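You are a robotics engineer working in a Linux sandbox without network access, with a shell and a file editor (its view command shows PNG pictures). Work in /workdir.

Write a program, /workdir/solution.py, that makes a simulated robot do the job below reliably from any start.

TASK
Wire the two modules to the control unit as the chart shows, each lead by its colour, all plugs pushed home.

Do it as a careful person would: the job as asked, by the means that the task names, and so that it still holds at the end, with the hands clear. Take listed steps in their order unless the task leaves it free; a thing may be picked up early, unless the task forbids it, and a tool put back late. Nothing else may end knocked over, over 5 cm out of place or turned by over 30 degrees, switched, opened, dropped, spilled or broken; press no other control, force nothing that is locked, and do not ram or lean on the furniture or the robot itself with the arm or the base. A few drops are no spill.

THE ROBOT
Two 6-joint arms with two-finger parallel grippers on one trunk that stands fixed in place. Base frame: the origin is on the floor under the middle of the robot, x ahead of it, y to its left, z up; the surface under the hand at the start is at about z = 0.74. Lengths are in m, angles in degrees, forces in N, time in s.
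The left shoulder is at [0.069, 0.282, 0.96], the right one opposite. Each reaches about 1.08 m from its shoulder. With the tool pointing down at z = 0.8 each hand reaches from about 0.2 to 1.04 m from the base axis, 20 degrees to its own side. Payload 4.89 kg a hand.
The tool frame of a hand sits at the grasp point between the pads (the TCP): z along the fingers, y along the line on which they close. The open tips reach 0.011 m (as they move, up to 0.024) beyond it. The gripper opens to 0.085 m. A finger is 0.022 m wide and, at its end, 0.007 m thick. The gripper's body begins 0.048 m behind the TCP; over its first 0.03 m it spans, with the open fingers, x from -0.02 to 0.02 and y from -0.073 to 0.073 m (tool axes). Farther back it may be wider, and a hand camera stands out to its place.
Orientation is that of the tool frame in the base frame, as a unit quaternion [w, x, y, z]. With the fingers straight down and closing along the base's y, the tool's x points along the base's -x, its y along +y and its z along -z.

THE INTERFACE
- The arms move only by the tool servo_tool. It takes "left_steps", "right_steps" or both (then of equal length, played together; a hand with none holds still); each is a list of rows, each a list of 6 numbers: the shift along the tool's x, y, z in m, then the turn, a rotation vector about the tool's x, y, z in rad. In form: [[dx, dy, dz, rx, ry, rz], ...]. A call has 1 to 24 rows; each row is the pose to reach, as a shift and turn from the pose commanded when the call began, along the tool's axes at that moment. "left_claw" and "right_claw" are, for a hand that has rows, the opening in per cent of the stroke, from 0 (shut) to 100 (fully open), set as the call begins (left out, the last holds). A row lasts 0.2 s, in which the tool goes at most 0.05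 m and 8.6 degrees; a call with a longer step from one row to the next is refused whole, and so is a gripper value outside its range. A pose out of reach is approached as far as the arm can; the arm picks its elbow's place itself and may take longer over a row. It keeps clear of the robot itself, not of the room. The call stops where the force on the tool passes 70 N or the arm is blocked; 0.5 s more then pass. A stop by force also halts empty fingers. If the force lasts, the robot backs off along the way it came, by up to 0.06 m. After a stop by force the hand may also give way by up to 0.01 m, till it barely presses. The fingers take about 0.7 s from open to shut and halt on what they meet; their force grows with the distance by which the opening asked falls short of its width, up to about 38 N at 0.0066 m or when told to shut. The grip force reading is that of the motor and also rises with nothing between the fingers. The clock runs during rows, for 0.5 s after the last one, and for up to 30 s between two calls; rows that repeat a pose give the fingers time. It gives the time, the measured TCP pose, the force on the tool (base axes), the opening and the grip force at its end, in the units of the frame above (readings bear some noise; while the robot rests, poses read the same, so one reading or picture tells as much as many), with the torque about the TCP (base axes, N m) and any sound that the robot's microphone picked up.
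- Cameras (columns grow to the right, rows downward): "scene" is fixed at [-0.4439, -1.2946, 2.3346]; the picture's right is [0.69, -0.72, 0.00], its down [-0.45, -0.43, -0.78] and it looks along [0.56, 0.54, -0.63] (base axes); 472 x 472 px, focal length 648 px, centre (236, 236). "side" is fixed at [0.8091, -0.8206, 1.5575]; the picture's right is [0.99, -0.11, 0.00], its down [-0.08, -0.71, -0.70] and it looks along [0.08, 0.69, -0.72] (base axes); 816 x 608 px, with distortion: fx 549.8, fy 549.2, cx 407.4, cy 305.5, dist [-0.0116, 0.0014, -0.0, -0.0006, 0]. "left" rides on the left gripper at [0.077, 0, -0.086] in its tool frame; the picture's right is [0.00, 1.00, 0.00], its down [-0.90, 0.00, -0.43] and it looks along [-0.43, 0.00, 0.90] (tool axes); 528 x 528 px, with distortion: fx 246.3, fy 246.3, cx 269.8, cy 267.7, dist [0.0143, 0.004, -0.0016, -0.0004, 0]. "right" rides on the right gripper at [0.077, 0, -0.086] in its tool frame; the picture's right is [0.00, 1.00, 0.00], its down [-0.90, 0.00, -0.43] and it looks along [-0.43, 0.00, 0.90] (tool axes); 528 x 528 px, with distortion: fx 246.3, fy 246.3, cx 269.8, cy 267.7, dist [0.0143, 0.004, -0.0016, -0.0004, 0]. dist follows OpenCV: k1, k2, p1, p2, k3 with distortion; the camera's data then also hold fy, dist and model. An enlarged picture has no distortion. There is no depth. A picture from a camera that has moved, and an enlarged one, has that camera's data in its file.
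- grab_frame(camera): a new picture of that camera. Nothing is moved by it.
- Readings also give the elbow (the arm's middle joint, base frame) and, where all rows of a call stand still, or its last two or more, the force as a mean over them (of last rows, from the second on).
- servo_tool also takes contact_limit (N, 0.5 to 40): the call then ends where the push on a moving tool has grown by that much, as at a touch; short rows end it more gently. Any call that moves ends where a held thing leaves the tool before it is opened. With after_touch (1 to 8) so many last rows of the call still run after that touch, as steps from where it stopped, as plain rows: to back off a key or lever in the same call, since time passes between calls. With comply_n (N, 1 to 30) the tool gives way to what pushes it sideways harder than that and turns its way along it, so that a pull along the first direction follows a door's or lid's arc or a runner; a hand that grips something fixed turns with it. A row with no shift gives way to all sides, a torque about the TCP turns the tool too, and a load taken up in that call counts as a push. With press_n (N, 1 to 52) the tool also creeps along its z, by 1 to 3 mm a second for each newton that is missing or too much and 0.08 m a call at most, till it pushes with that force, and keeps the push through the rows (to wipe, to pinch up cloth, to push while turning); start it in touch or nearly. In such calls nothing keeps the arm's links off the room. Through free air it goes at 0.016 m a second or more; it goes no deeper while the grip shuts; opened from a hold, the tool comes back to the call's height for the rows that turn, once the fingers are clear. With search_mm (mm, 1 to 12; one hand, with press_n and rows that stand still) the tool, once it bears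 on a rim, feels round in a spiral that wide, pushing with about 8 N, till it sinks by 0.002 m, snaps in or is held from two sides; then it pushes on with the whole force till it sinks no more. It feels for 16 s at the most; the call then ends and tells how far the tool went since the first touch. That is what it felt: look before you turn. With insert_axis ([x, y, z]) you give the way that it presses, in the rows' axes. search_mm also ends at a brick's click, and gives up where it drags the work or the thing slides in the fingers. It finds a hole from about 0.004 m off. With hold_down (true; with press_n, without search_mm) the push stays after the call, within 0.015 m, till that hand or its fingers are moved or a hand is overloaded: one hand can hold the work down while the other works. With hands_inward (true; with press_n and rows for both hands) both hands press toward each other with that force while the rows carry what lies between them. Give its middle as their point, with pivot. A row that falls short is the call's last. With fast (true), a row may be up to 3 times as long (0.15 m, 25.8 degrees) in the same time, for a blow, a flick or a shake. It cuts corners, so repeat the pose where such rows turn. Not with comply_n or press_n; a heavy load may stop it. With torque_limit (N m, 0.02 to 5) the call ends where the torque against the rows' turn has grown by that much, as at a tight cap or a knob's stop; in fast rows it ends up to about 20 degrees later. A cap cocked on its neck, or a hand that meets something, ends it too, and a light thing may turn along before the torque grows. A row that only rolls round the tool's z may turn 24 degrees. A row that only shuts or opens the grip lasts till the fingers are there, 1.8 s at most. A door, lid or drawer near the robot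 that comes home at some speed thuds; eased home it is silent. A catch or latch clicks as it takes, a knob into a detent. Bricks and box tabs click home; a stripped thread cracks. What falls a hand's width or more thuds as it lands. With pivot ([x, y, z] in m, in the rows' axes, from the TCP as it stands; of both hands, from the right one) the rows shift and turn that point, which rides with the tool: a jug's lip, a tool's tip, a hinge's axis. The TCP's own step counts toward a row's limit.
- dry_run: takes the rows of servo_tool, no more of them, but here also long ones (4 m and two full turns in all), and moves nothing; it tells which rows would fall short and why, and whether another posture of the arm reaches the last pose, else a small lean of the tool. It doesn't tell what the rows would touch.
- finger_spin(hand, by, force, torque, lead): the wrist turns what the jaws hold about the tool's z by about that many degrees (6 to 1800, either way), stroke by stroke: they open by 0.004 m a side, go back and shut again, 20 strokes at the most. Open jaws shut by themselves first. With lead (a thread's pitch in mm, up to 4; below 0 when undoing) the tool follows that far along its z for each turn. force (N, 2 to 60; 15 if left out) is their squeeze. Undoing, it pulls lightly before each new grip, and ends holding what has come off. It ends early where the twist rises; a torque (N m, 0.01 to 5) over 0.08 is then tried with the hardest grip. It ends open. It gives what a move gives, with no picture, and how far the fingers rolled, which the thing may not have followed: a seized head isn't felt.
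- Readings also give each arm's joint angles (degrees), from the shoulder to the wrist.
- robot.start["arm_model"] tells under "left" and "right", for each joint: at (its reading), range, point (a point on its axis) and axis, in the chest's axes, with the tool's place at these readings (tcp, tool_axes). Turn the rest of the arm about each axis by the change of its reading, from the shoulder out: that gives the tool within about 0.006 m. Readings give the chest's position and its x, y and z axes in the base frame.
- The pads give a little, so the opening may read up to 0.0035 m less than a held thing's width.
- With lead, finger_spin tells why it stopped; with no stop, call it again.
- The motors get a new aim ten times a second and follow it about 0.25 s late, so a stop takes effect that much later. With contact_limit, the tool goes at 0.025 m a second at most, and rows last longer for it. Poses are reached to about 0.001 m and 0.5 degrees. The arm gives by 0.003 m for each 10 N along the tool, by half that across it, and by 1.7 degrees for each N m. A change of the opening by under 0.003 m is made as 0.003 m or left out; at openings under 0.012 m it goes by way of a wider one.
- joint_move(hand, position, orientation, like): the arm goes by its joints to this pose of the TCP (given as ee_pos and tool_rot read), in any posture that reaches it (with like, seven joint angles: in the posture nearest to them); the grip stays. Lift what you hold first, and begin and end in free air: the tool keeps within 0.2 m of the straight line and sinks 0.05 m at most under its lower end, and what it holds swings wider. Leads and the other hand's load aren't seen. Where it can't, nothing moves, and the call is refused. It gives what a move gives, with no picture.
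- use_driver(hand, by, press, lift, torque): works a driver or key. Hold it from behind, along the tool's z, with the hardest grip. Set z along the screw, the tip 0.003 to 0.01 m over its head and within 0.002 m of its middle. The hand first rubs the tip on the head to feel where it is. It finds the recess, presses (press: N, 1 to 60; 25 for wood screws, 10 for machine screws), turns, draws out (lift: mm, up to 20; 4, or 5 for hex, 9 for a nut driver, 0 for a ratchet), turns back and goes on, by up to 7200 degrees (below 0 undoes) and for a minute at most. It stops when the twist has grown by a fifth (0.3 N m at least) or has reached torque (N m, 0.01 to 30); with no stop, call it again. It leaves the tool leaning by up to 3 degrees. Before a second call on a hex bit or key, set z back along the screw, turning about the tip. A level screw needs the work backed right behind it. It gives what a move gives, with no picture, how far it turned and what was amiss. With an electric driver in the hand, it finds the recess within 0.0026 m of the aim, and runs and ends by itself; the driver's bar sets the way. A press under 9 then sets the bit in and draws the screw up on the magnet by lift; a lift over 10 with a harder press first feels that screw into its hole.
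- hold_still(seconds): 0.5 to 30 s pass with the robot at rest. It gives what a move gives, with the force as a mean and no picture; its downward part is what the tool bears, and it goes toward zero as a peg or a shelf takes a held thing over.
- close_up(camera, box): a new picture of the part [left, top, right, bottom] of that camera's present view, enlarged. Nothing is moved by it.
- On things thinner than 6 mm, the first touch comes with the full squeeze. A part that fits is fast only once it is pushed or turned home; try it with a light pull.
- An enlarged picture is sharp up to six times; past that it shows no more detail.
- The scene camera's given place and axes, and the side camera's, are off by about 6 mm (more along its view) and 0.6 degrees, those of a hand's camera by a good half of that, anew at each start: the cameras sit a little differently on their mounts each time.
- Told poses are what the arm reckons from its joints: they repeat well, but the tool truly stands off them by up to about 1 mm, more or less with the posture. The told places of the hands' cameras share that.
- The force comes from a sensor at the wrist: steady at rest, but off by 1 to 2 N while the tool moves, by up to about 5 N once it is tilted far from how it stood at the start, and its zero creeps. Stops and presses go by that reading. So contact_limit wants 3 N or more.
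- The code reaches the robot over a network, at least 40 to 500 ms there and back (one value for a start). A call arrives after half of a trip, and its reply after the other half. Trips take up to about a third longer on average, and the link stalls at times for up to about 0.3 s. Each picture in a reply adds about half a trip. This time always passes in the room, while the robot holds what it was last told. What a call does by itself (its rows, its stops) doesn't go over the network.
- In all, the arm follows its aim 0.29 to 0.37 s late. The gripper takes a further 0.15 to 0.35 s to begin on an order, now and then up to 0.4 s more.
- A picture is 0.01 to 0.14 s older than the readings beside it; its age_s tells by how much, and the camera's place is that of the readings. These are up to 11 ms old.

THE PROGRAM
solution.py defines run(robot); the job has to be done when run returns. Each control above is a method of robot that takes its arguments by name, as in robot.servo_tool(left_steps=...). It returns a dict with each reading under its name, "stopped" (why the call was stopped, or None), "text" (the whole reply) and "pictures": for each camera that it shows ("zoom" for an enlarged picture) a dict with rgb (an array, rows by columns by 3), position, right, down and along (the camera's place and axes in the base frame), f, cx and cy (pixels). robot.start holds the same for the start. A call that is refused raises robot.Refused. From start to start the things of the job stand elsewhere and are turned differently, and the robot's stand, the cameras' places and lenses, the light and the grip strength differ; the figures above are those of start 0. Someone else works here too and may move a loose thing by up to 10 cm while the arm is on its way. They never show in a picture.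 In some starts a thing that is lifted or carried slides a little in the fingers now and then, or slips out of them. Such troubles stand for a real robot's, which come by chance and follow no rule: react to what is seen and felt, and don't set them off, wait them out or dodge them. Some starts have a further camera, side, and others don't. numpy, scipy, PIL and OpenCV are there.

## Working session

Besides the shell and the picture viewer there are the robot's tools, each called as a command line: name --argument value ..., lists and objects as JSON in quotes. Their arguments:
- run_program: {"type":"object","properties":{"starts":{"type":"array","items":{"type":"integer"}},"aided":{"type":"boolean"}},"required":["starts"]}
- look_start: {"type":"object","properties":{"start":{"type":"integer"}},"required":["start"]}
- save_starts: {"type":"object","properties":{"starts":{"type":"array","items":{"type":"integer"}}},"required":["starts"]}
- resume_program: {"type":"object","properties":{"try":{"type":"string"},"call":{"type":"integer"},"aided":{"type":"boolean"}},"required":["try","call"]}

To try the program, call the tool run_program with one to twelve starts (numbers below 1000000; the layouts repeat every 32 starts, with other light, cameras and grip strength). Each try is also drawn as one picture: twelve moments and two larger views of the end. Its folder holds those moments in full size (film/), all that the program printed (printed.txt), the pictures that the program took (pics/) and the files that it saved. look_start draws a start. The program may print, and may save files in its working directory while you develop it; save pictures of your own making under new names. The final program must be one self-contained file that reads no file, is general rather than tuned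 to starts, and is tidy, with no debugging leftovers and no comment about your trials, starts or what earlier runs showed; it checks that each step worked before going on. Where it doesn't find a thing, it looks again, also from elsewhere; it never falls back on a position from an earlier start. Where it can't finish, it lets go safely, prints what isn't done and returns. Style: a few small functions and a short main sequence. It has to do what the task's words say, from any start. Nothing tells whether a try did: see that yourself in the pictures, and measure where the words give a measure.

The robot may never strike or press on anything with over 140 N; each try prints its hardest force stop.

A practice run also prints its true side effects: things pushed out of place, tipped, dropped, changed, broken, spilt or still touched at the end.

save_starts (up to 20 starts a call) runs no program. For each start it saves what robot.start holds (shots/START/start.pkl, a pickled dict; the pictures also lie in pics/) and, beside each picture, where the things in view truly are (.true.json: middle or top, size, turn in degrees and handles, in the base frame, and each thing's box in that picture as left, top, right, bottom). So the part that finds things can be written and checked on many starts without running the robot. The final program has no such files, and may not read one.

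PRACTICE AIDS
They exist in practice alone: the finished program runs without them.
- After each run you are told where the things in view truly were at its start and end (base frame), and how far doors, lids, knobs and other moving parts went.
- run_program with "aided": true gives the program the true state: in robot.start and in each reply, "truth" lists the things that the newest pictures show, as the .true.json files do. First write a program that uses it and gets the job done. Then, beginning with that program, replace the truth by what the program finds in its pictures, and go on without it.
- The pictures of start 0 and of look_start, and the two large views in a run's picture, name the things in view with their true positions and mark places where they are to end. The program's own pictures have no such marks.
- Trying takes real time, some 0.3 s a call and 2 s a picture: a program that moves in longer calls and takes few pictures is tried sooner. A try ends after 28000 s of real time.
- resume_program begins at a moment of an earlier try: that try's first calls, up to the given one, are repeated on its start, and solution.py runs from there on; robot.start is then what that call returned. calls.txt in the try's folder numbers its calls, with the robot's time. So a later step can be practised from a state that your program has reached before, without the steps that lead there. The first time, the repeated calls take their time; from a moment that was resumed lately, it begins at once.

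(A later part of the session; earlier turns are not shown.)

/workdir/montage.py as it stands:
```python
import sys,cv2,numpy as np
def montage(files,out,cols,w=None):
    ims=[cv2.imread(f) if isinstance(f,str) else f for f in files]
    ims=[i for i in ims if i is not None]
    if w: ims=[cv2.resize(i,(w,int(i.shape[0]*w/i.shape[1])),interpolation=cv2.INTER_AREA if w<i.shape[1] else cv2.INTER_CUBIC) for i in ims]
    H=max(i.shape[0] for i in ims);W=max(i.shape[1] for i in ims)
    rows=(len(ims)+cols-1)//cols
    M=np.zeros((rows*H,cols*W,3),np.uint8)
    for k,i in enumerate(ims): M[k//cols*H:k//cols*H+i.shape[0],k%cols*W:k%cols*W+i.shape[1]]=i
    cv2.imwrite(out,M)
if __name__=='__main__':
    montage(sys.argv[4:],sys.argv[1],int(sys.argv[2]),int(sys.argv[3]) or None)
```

View /workdir/tmp/m1.png

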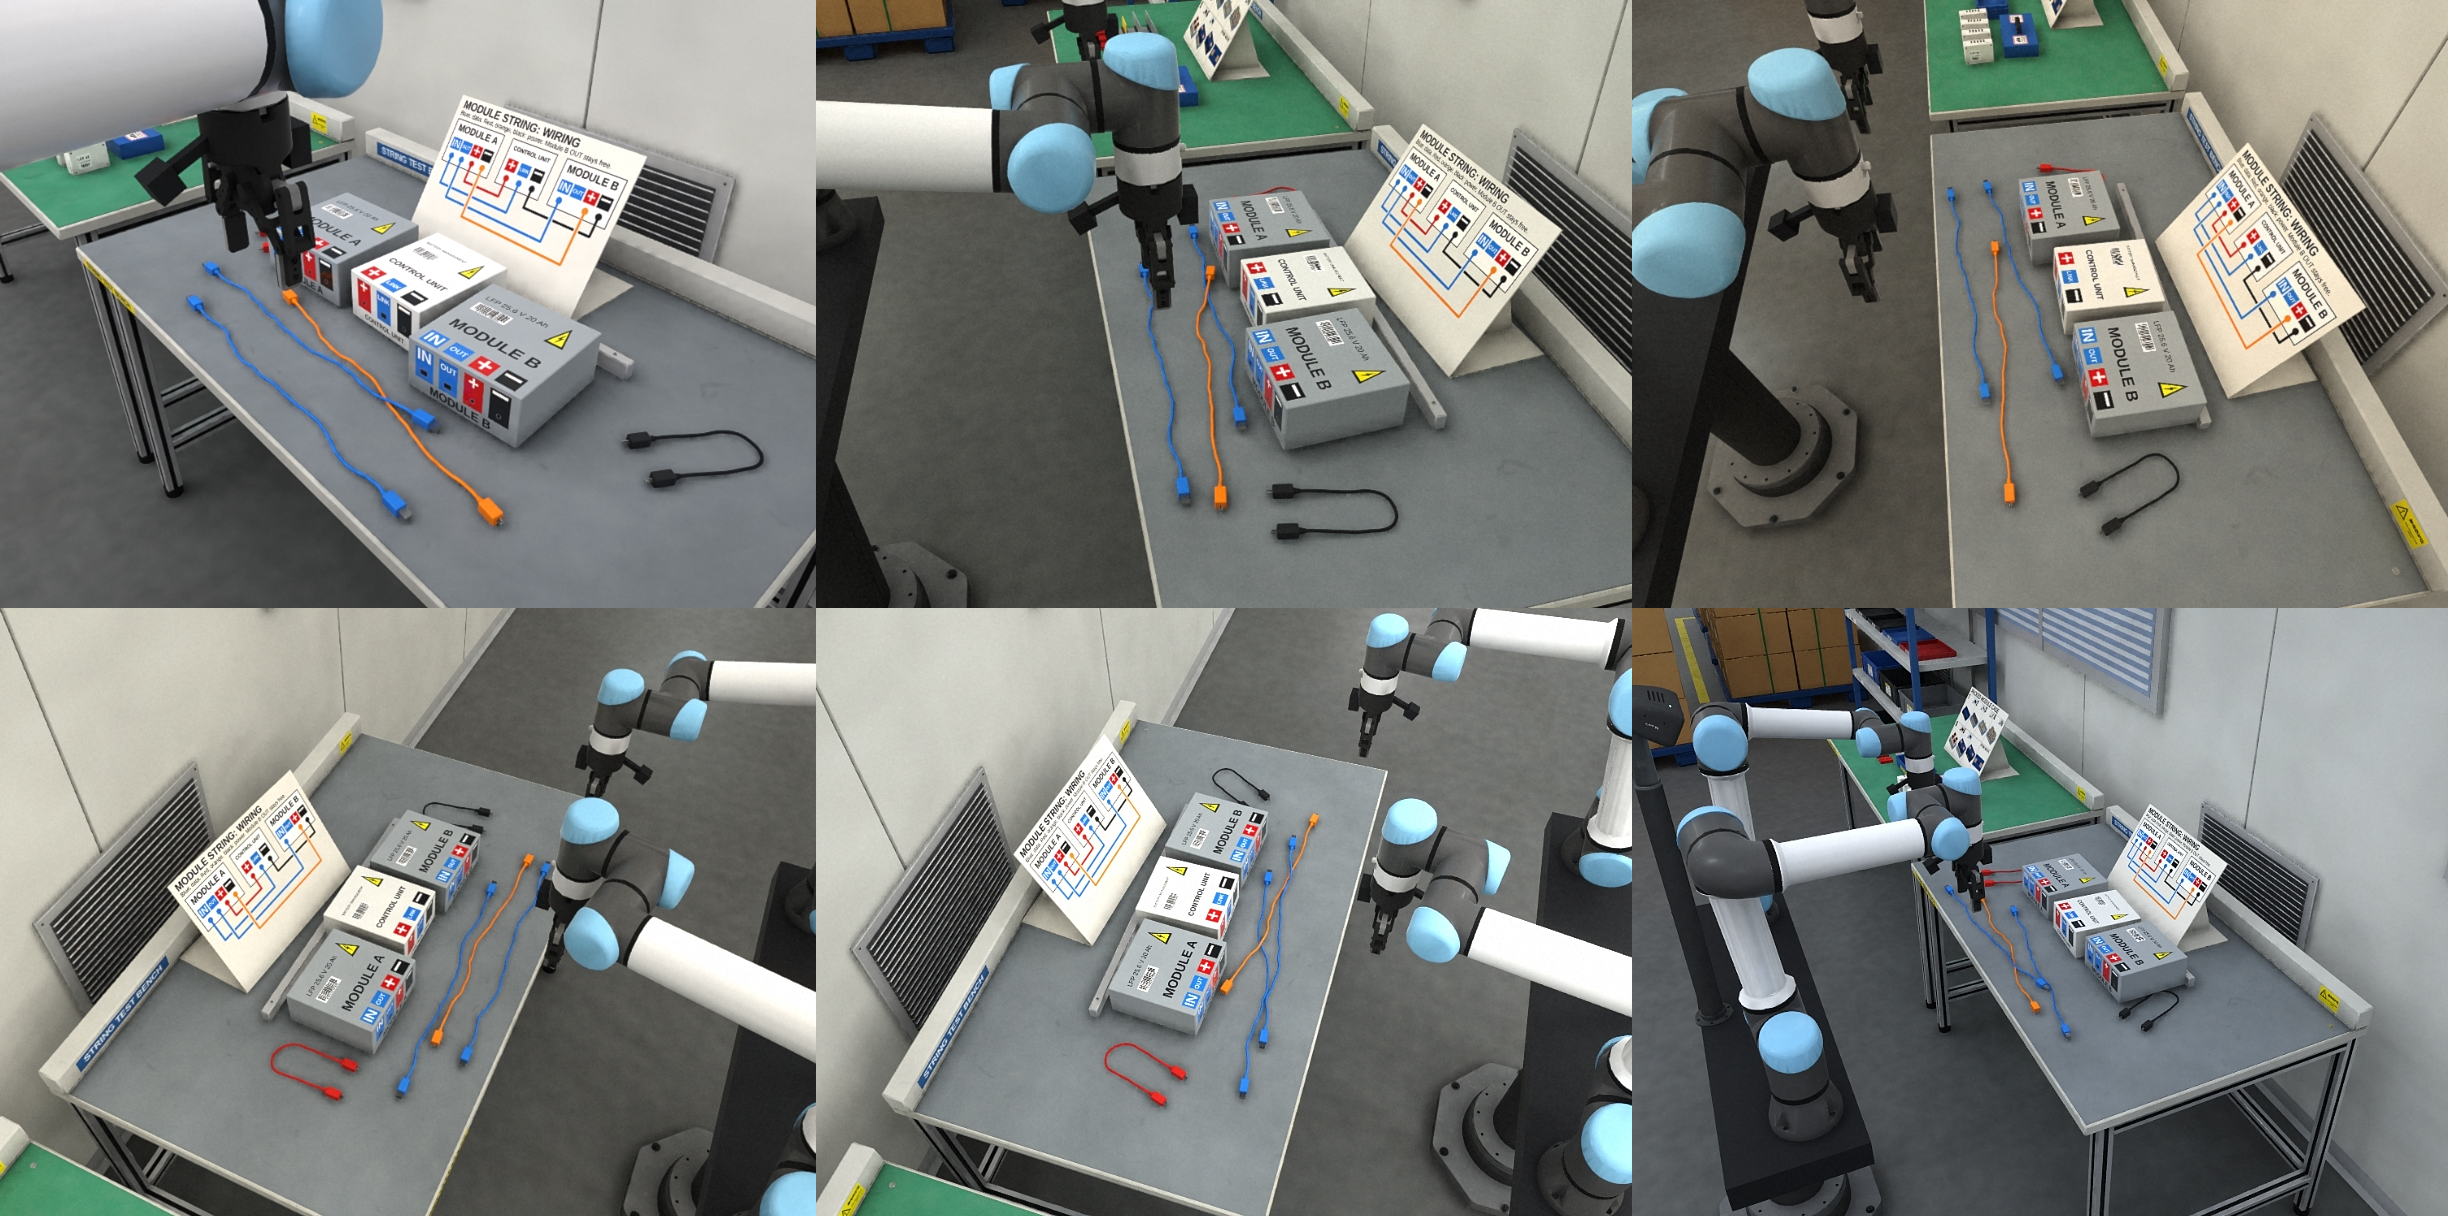

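View /workdir/tmp/m2.png

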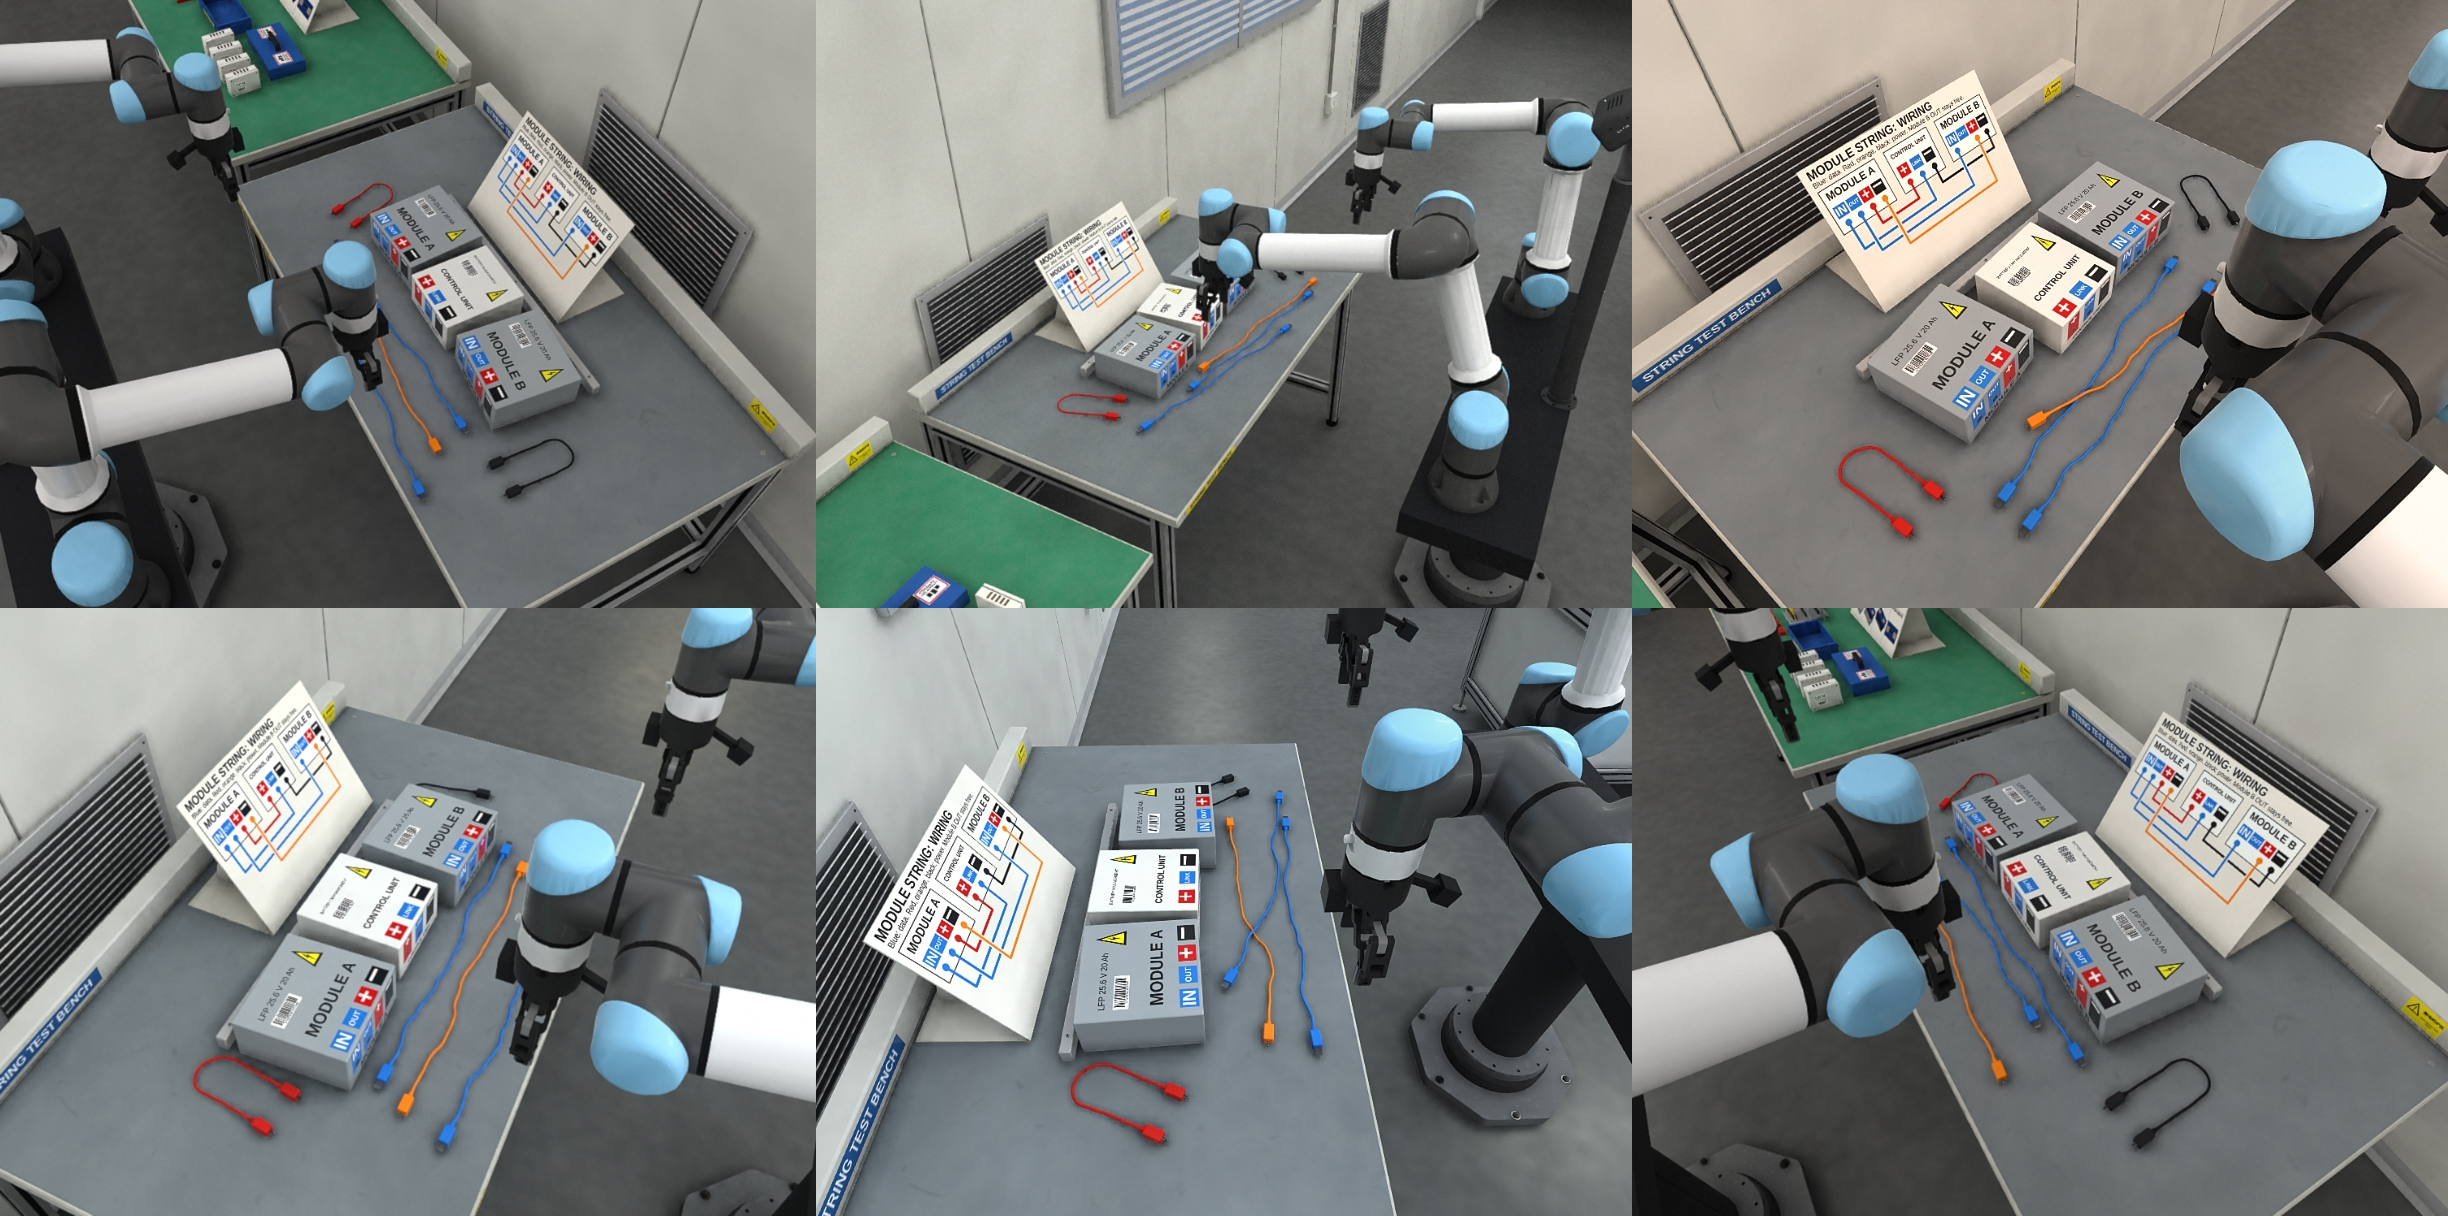

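```bash
cd /workdir; cat > lib.py <<'E'
import numpy as np, cv2, pickle, os
from scipy.spatial.transform import Rotation as Rot
def q2R(q): return Rot.from_quat([q[1],q[2],q[3],q[0]]).as_matrix()
def tool_R(yaw=0., tilt=0., roll=0.):
    """yaw: heading of tool -x; tilt: fingers lean forward"""
    D=np.diag([-1.,1,-1])
    return Rot.from_euler('ZXY',[yaw,roll,-tilt],degrees=True).as_matrix()@D
class Arm:
    def __init__(s,robot,hand):
        s.robot=robot;s.hand=hand;s.take(robot.start)
    def take(s,r):
        s.r=r;s.p=np.array(r[s.hand+'_ee_pos']);s.R=q2R(r[s.hand+'_tool_rot'])
    def rows(s,p,R,step=0.04,turn=8.):
        d=s.R.T@(np.array(p)-s.p); w=Rot.from_matrix(s.R.T@R).as_rotvec()
        n=int(max(1,np.ceil(np.linalg.norm(d)/step),np.ceil(np.degrees(np.linalg.norm(w))/turn)))
        return [list(np.r_[d,w]*(i+1)/n) for i in range(n)]
    def go(s,p,R=None,claw=None,step=0.04,**kw):
        R=s.R if R is None else R
        while True:
            rows=s.rows(p,R,step)
            a={s.hand+'_steps':rows[:24]}
            if claw is not None:a[s.hand+'_claw']=claw
            r=s.robot.servo_tool(**a,**kw); s.take(r)
            if len(rows)<=24 or r['stopped']: return r
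    def grip(s,claw,n=1):
        r=s.robot.servo_tool(**{s.hand+'_steps':[[0]*6]*n,s.hand+'_claw':claw}); s.take(r); return r
def save(name,pic):
    os.makedirs('out',exist_ok=True)
    cv2.imwrite(f'out/{name}.png',pic['rgb'][:,:,::-1]); pickle.dump(pic,open(f'out/{name}.pkl','wb'))
def project(c,P):
    d=np.asarray(P,float)-c['position']; z=d@c['along']
    x=d@c['right']/z;y=d@c['down']/z
    if 'dist' in c:
        k1,k2,p1,p2,k3=c['dist'];r2=x*x+y*y;g=1+k1*r2+k2*r2*r2+k3*r2**3
        x,y=x*g+2*p1*x*y+p2*(r2+2*x*x),y*g+p1*(r2+2*y*y)+2*p2*x*y
    return np.stack([c['f']*x+c['cx'],c.get('fy',c['f'])*y+c['cy']],-1)
def zoom(robot,cam,c,P,half):
    u,v=project(c,P)
    return robot.close_up(camera=cam,box=[float(u-half),float(v-half),float(u+half),float(v+half)])['pictures']['zoom']
E
cat > solution.py <<'E'
import sys,os
sys.path.insert(0,'/workdir')
from lib import *
import time
def run(robot):
    print(os.getcwd())
    L=Arm(robot,'left');R=Arm(robot,'right')
    print(robot.start.get('truth'))
    t=time.time()
    r=L.go([0.72,0.22,0.83],tool_R(0,25)); print(r['text'],r.keys(),r['pictures'].keys(),time.time()-t)
    r=robot.grab_frame(camera='left');print(r['text'],r['pictures'].keys(),time.time()-t)
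    c=r['pictures']['left'];save('A',c)
    z=zoom(robot,'left',c,[0.83,0.22,0.785],120);save('Az',z);print({k:v for k,v in z.items() if k!='rgb'},z['rgb'].shape,time.time()-t)
    z=zoom(robot,'left',c,[0.83,0.245,0.775],44);save('Az2',z)
    z=zoom(robot,'left',c,[0.83,0.175,0.775],44);save('Az3',z)
    L.go([0.72,0.03,0.83],tool_R(0,25))
    c=robot.grab_frame(camera='left')['pictures']['left'];save('C',c)
    z=zoom(robot,'left',c,[0.85,0.03,0.785],120);save('Cz',z)
    L.go([0.8,0.1,1.0],tool_R(0,45))
    c=robot.grab_frame(camera='left')['pictures']['left'];save('chart',c)
    z=zoom(robot,'left',c,[1.2,0.05,0.9],120);save('chartz',z)
    L.go([0.76,0.36,0.82],tool_R(0,0))
    c=robot.grab_frame(camera='left')['pictures']['left'];save('P',c)
    z=zoom(robot,'left',c,[0.751,0.316,0.748],44);save('Pz1',z)
    z=zoom(robot,'left',c,[0.79,0.349,0.748],44);save('Pz2',z)
    z=zoom(robot,'left',c,[0.811,0.463,0.748],44);save('Pz3',z)
    L.go([0.76,0.33,0.9],tool_R(0,0))
    L.go([0.76,0.33,0.82],tool_R(-70,20))
    c=robot.grab_frame(camera='left')['pictures']['left'];save('Q',c)
    z=zoom(robot,'left',c,[0.751,0.316,0.748],44);save('Qz1',z)
    z=zoom(robot,'left',c,[0.79,0.349,0.748],44);save('Qz2',z)
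    z=zoom(robot,'left',c,[0.761,0.191,0.748],44);save('Qz3',z)
    print(time.time()-t)
E
```

```text
(no output)
```

run_program --starts '[0]' --aided true

```text
start 0: the program ran to its end; ended at 18 s after 22 calls; force stops 0; side effects: none; picture: runs/003_start0/film.png
truly, at the start (base frame, m): red lead middle [0.912, 0.479, 0.744]; red plug middle [0.811, 0.463, 0.748], turned 119.0 degrees; red plug middle [0.846, 0.402, 0.748], turned 119.0 degrees; blue lead middle [0.81, 0.064, 0.743]; blue plug middle [0.79, 0.349, 0.748], turned 2.0 degrees; blue plug middle [0.847, -0.22, 0.748], turned -170.0 degrees; black lead middle [0.97, -0.521, 0.744]; black plug middle [0.917, -0.434, 0.748], turned 52.0 degrees; black plug middle [0.873, -0.489, 0.748], turned 52.0 degrees; blue lead middle [0.71, 0.032, 0.743]; blue plug middle [0.751, 0.316, 0.748], turned -10.0 degrees; blue plug middle [0.671, -0.252, 0.748], turned 172.0 degrees; orange lead middle [0.794, -0.091, 0.743]; orange plug middle [0.761, 0.191, 0.748], turned 3.0 degrees; orange plug middle [0.84, -0.372, 0.748], turned -170.0 degrees; first string module middle [0.925, 0.222, 0.786], turned -88.0 degrees
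truly, at the end (base frame, m): red lead middle [0.912, 0.479, 0.744]; red plug middle [0.811, 0.463, 0.748], turned 119.0 degrees; red plug middle [0.846, 0.402, 0.748], turned 119.0 degrees; blue lead middle [0.81, 0.064, 0.743]; blue plug middle [0.79, 0.349, 0.748], turned 2.0 degrees; blue plug middle [0.847, -0.22, 0.748], turned -170.0 degrees; black lead middle [0.97, -0.521, 0.744]; black plug middle [0.917, -0.434, 0.748], turned 52.0 degrees; black plug middle [0.873, -0.489, 0.748], turned 52.0 degrees; blue lead middle [0.71, 0.032, 0.743]; blue plug middle [0.751, 0.316, 0.748], turned -10.0 degrees; blue plug middle [0.671, -0.252, 0.748], turned 172.0 degrees; orange lead middle [0.794, -0.091, 0.743]; orange plug middle [0.761, 0.191, 0.748], turned 3.0 degrees; orange plug middle [0.84, -0.372, 0.748], turned -170.0 degrees; first string module middle [0.925, 0.222, 0.786], turned -88.0 degrees
.748]], 'top_z': 0.748}, {'name': 'blue plug', 'centre': [0.751, 0.316, 0.748], 'size': [0.017, 0.016, 0.053], 'yaw': -10.0, 'tilt': 90, 'foot_top_z': [0.74, 0.756]}, {'name': 'blue plug', 'centre': [0.671, -0.252, 0.748], 'size': [0.017, 0.016, 0.053], 'yaw': 172.0, 'tilt': 90, 'foot_top_z': [0.74, 0.756]}, {'name': 'orange lead', 'centre': [0.794, -0.091, 0.743], 'corners': [[0.836, -0.349, 0.748], [0.836, -0.349, 0.748], [0.762, 0.168, 0.748], [0.762, 0.168, 0.748]], 'top_z': 0.748}, {'name': 'orange plug', 'centre': [0.761, 0.191, 0.748], 'size': [0.017, 0.016, 0.05], 'yaw': 3.0, 'tilt': 90, 'foot_top_z': [0.74, 0.756]}, {'name': 'orange plug', 'centre': [0.84, -0.372, 0.748], 'size': [0.017, 0.016, 0.05], 'yaw': -170.0, 'tilt': 90, 'foot_top_z': [0.74, 0.756]}, {'name': 'first string module', 'centre': [0.925, 0.222, 0.786], 'size': [0.2, 0.2, 0.093], 'yaw':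 -88.0, 'tilt': 0, 'foot_top_z': [0.74, 0.833]}]
time_s: 2.2
left_ee_pos: [0.719, 0.22, 0.8301]
left_tool_rot: [0.217, -0.002, 0.976, 0.0]
left_contact_force: [1.8, 1.0, 0.2]
left_moment: [-0.14, 0.22, -0.08]
left_grip_width: 0.0853
left_grip_force: 0.1
left_joint angles: [6.7, 34.1, 0.0, 106.9, 165.9, 92.9, 6.2]
left_elbow: [0.296, 0.385, 1.312]
right_ee_pos: [0.6205, -0.2821, 1.0475]
right_tool_rot: [0.001, 0.0, 1.0, 0.0]
right_contact_force: [-0.2, -0.3, 0.1]
right_moment: [0.03, -0.03, 0.0]
right_grip_width: 0.0853
right_grip_force: 0.1
right_joint angles: [0.4, 10.7, 0.0, 92.3, 103.1, 90.1, 0.4]
right_elbow: [0.139, -0.4119, 1.378]
left joints allow a turn about the tool's z of: [180.0, -170.0]
chest position: [0.0001, 0.0, 0.96]
chest axes: [[1.0, -0.0001, -0.0001], [0.0001, 1.0, 0.0001], [0.0001, -0.0001, 1.0]] dict_keys(['stopped', 'text', 'time_s', 'left_ee_pos', 'left_tool_rot', 'left_contact_force', 'left_moment', 'left_grip_width', 'left_grip_force', 'left_joint angles', 'left_elbow', 'right_ee_pos', 'right_tool_rot', 'right_contact_force', 'right_moment', 'right_grip_width', 'right_grip_force', 'right_joint angles', 'right_elbow', "left joints allow a turn about the tool's z of", 'chest position', 'chest axes', 'truth', 'pictures']) dict_keys([]) 1.580998420715332
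taken dict_keys(['left']) 2.5683939456939697
{'position': array([0.6133, 0.2197, 0.8745]), 'right': array([-3.e-03,  1.e+00,  3.e-04]), 'down': array([0.6347, 0.0017, 0.7728]), 'along': array([ 0.7728,  0.0025, -0.6347]), 'f': 544.3, 'cx': 264.8, 'cy': 99.1, 'age_s': 0.055} (528, 528, 3) 3.2322440147399902
19.252281665802002
```

```bash
cd /workdir; ls runs/003_start0 runs/003_start0/* | head -80; head -c 300 runs/003_start0/printed.txt; echo; cat runs/003_start0/calls.txt | cut -c1-150 | head -8; ls out 2>/dev/null
```

```text
runs/003_start0/calls.txt
runs/003_start0/film.png
runs/003_start0/printed.txt
runs/003_start0/solution.py

runs/003_start0:
calls.txt
film
film.png
out
pics
printed.txt
solution.py

runs/003_start0/film:
00_0s.png
01_0s.png
02_5s.png
03_5s.png
04_5s.png
05_11s.png
06_11s.png
07_16s.png
08_16s.png
09_16s.png
10_18s.png
11_18s.png

runs/003_start0/out:
A.pkl
A.png
Az.pkl
Az.png
Az2.pkl
Az2.png
Az3.pkl
Az3.png
C.pkl
C.png
Cz.pkl
Cz.png
P.pkl
P.png
Pz1.pkl
Pz1.png
Pz2.pkl
Pz2.png
Pz3.pkl
Pz3.png
Q.pkl
Q.png
Qz1.pkl
Qz1.png
Qz2.pkl
Qz2.png
Qz3.pkl
Qz3.png
chart.pkl
chart.png
chartz.pkl
chartz.png

runs/003_start0/pics:
000_left.json
000_left.png
000_right.json
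000_right.png
000_scene.json
000_scene.png
000_side.json
000_side.png
002_left.json
002_left.png
003_zoom.json
003_zoom.png
004_zoom.json
004_zoom.png
005_zoom.json
005_zoom.png
008_left.json
/workdir/runs/003_start0
[{'name': 'red lead', 'centre': [0.912, 0.479, 0.744], 'corners': [[0.865, 0.413, 0.748], [0.963, 0.478, 0.742], [0.939, 0.529, 0.742], [0.831, 0.474, 0.748]], 'top_z': 0.748}, {'name': 'red plug', 'centre': [0.811, 0.463, 0.748], 'size': [0.017, 0.016, 0.05], 'yaw': 119.0, 
1 2.2 s servo_tool
2 2.4 s grab_frame
3 2.7 s close_up
4 3.0 s close_up
5 3.2 s close_up
6 5.3 s servo_tool
7 5.5 s grab_frame
8 5.8 s close_up
```

```bash
cd /workdir; o=runs/003_start0/out; python3 montage.py tmp/m1.png 3 0 $o/{A,Az,Az2,Az3,Cz,chartz}.png; python3 montage.py tmp/m2.png 3 0 $o/{Pz1,Pz2,Pz3,Qz1,Qz2,Qz3}.png
```

```text
(no output)
```

View /workdir/tmp/m1.png

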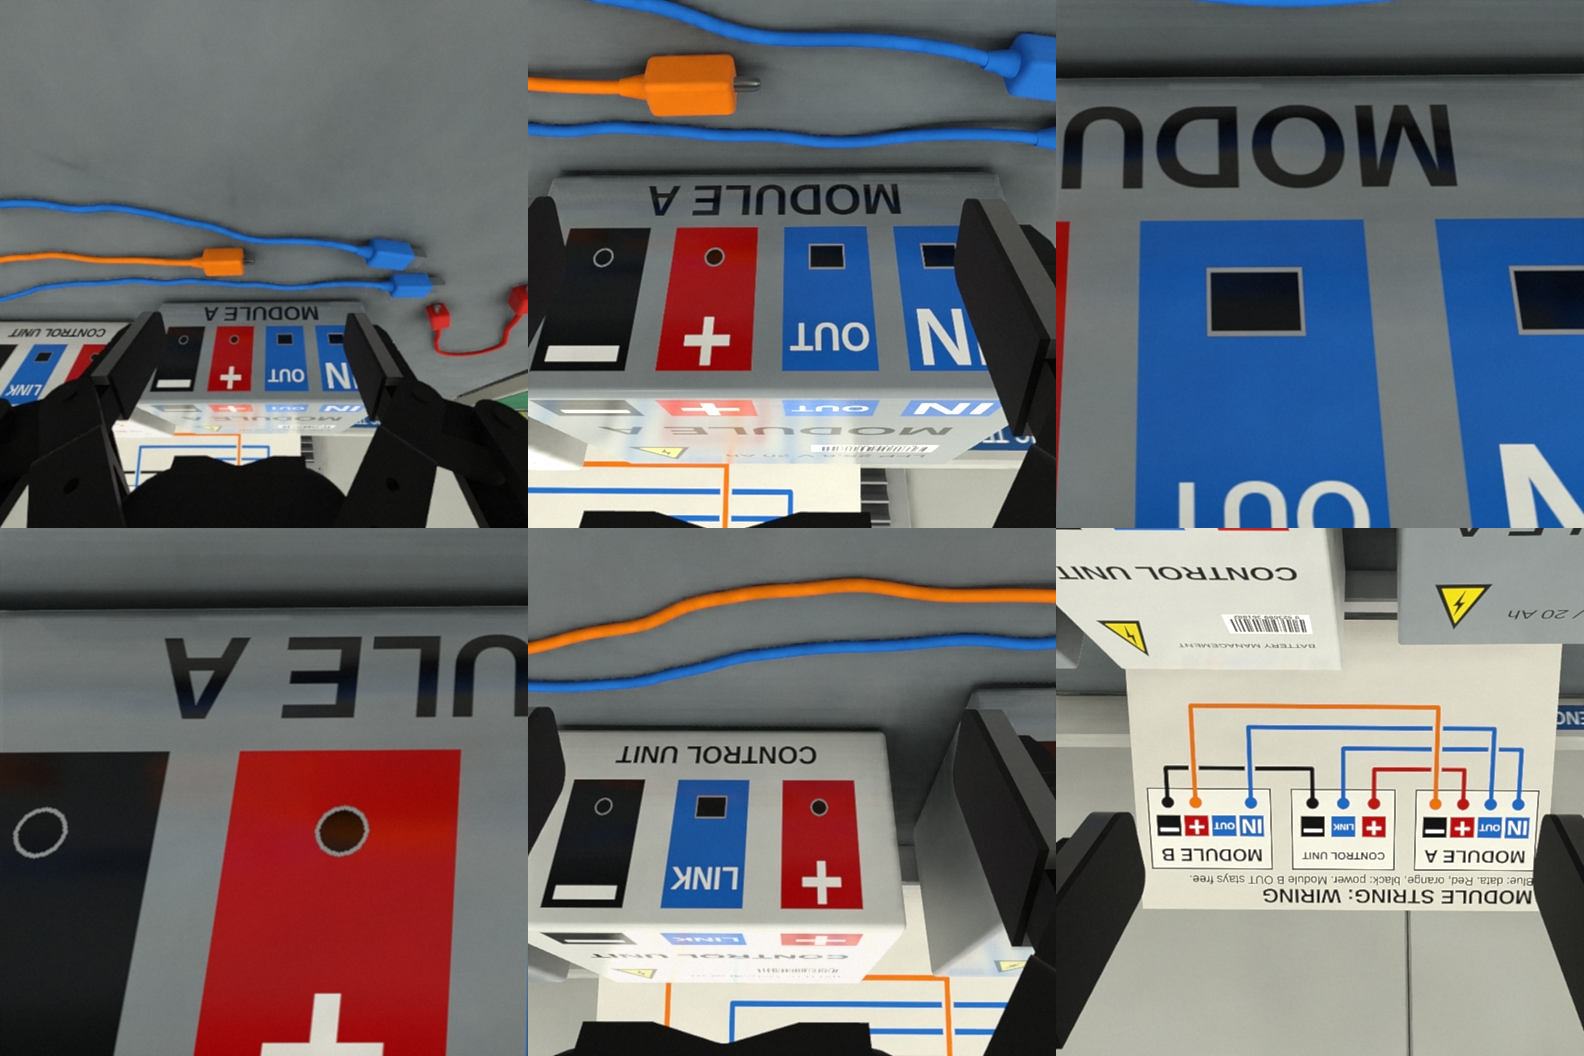

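View /workdir/tmp/m2.png

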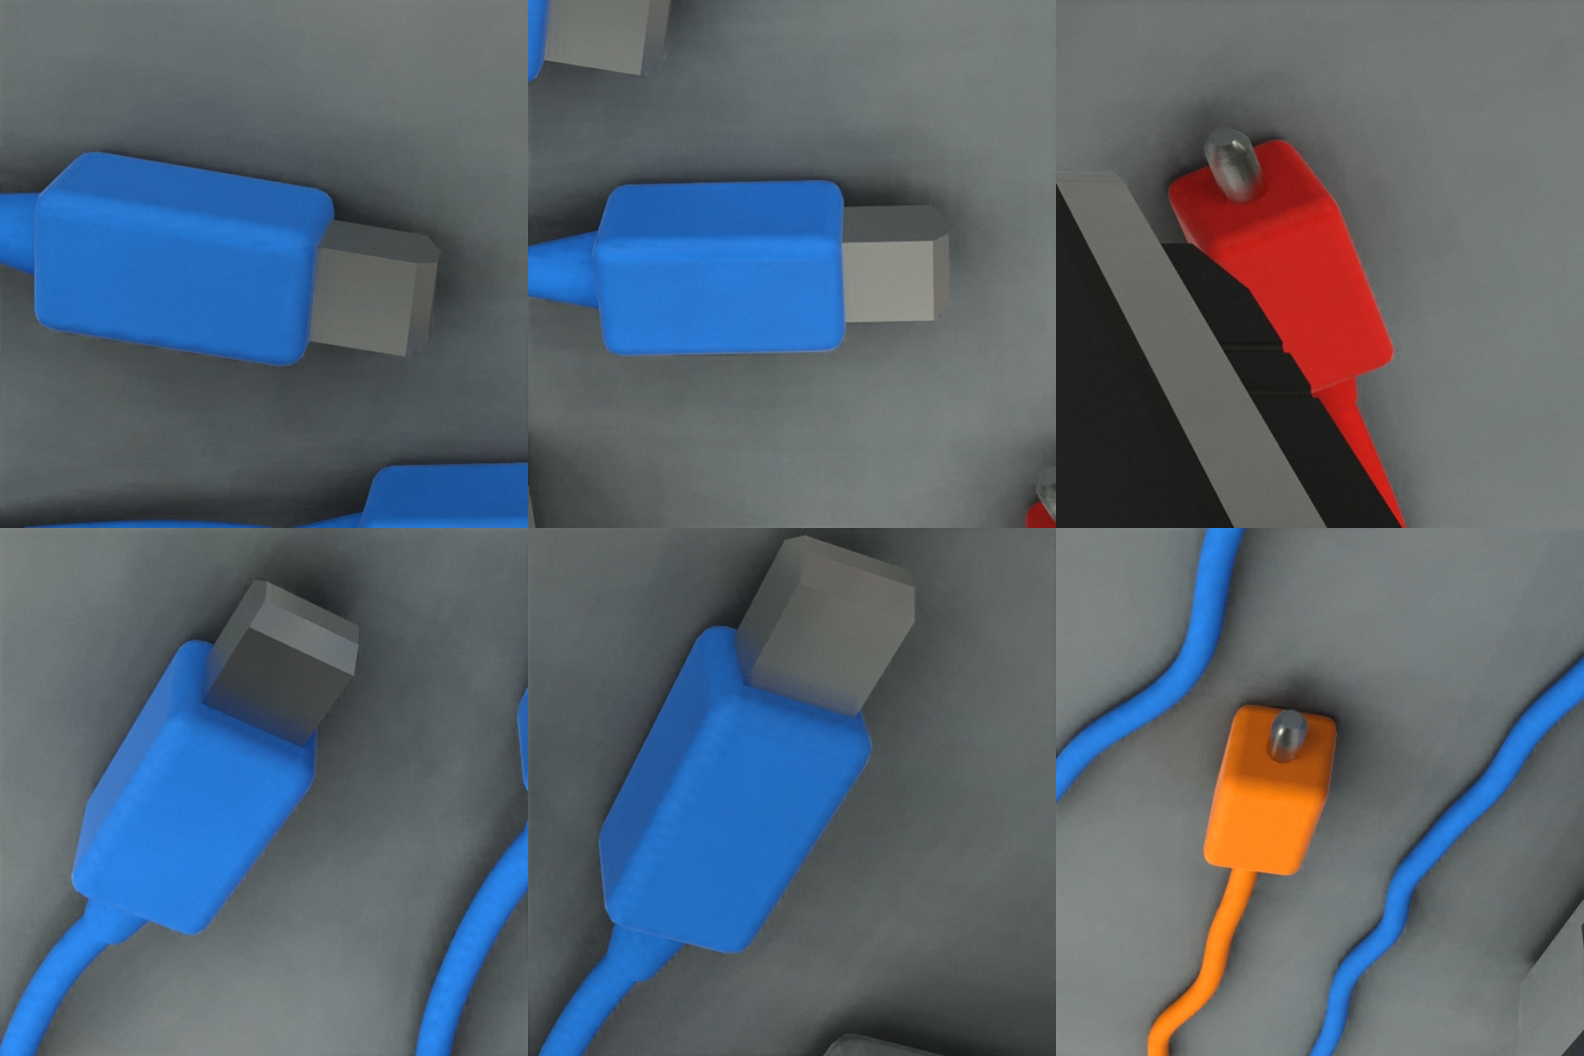

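```bash
cd /workdir; cat > solution.py <<'E'
import sys,os
sys.path.insert(0,'/workdir')
from lib import *
def shot(robot,A,name,P=None,half=100):
    c=robot.grab_frame(camera=A.hand)['pictures'][A.hand];c['tp']=A.p;c['tR']=A.R;save(name,c)
    if P is not None:
        z=zoom(robot,A.hand,c,P,half);z['tp']=A.p;z['tR']=A.R;save(name+'z',z)
def run(robot):
    L=Arm(robot,'left');R=Arm(robot,'right')
    for nm,P in (('A',np.array([0.85,0.22,0.785])),('C',np.array([0.86,0.03,0.785]))):
        for i,(yaw,tilt,d) in enumerate([(0,40,0.13),(30,35,0.15),(-30,35,0.15),(0,10,0.12)]):
            Rm=tool_R(yaw,tilt)
            v=Rm@np.array([-0.5,0,0.866])
            cam=P-v*(d+0.11)
            p=cam-Rm@np.array([0.077,0,-0.086])
            p[2]=max(p[2],0.80)
            r=L.go(p,Rm);print(p,r['stopped'])
            shot(robot,L,f'{nm}{i}',P,115)
    L.go([0.7,0.4,1.0],tool_R(0,0))
    for nm,P in (('B',np.array([0.86,-0.17,0.785])),):
        for i,(yaw,tilt,d) in enumerate([(0,40,0.13),(30,35,0.15),(-30,35,0.15),(0,10,0.12)]):
            Rm=tool_R(yaw,tilt)
            v=Rm@np.array([-0.5,0,0.866])
            cam=P-v*(d+0.11)
            p=cam-Rm@np.array([0.077,0,-0.086])
            p[2]=max(p[2],0.80)
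            r=R.go(p,Rm);print(p,r['stopped'])
            shot(robot,R,f'{nm}{i}',P,115)
    R.go([0.7,-0.3,0.9],tool_R(0,25))
    for cl in (100,40,25,0):
        r=R.grip(cl,3);print(cl,r['right_grip_width'],r['right_grip_force'])
        shot(robot,R,f'g{cl}')
    c=robot.start['pictures']['side']
    save('side',zoom(robot,'side',c,R.p+[0,0,0.05],110))
    R.go([0.85,-0.2,1.05],tool_R(0,-20));shot(robot,R,'top')
E
```

```text
(no output)
```

run_program --starts '[0]'

```text
start 0: the program ran to its end; ended at 48 s after 49 calls; force stops 0; side effects: none; picture: runs/004_start0/film.png
truly, at the start (base frame, m): red lead middle [0.912, 0.479, 0.744]; red plug middle [0.811, 0.463, 0.748], turned 119.0 degrees; red plug middle [0.846, 0.402, 0.748], turned 119.0 degrees; blue lead middle [0.81, 0.064, 0.743]; blue plug middle [0.79, 0.349, 0.748], turned 2.0 degrees; blue plug middle [0.847, -0.22, 0.748], turned -170.0 degrees; black lead middle [0.97, -0.521, 0.744]; black plug middle [0.917, -0.434, 0.748], turned 52.0 degrees; black plug middle [0.873, -0.489, 0.748], turned 52.0 degrees; blue lead middle [0.71, 0.032, 0.743]; blue plug middle [0.751, 0.316, 0.748], turned -10.0 degrees; blue plug middle [0.671, -0.252, 0.748], turned 172.0 degrees; orange lead middle [0.794, -0.091, 0.743]; orange plug middle [0.761, 0.191, 0.748], turned 3.0 degrees; orange plug middle [0.84, -0.372, 0.748], turned -170.0 degrees; first string module middle [0.925, 0.222, 0.786], turned -88.0 degrees
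truly, at the end (base frame, m): red lead middle [0.912, 0.479, 0.744]; red plug middle [0.811, 0.463, 0.748], turned 119.0 degrees; red plug middle [0.846, 0.402, 0.748], turned 119.0 degrees; blue lead middle [0.81, 0.064, 0.743]; blue plug middle [0.79, 0.349, 0.748], turned 2.0 degrees; blue plug middle [0.847, -0.22, 0.748], turned -170.0 degrees; black lead middle [0.97, -0.521, 0.744]; black plug middle [0.917, -0.434, 0.748], turned 52.0 degrees; black plug middle [0.873, -0.489, 0.748], turned 52.0 degrees; blue lead middle [0.71, 0.032, 0.743]; blue plug middle [0.751, 0.316, 0.748], turned -10.0 degrees; blue plug middle [0.671, -0.252, 0.748], turned 172.0 degrees; orange lead middle [0.794, -0.091, 0.743]; orange plug middle [0.761, 0.191, 0.748], turned 3.0 degrees; orange plug middle [0.84, -0.372, 0.748], turned -170.0 degrees; second string module middle [0.97, -0.218, 0.786], turned -90.0 degrees
[0.73874285 0.22       0.85069499] None
[0.74327626 0.15838302 0.86859365] None
[0.74327626 0.28161698 0.86859365] None
[0.7929238  0.22       0.88986191] None
[0.74874285 0.03       0.85069499] None
[ 0.75327626 -0.03161698  0.86859365] None
[0.75327626 0.09161698 0.86859365] None
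[0.8029238  0.03       0.88986191] None
[ 0.74874285 -0.17        0.85069499] None
[ 0.75327626 -0.23161698  0.86859365] None
[ 0.75327626 -0.10838302  0.86859365] None
[ 0.8029238  -0.17        0.88986191] None
100 0.0853 0.0
40 0.0335 0.1
25 0.0215 0.1
0 0.0 30.9
```

```bash
cd /workdir; o=runs/004_start0/out; python3 montage.py tmp/m1.png 4 400 $o/{A0z,A1z,A2z,A3z,C0z,B0z,B1z,top,g40,g25,g0,side}.png
```

```text
(no output)
```

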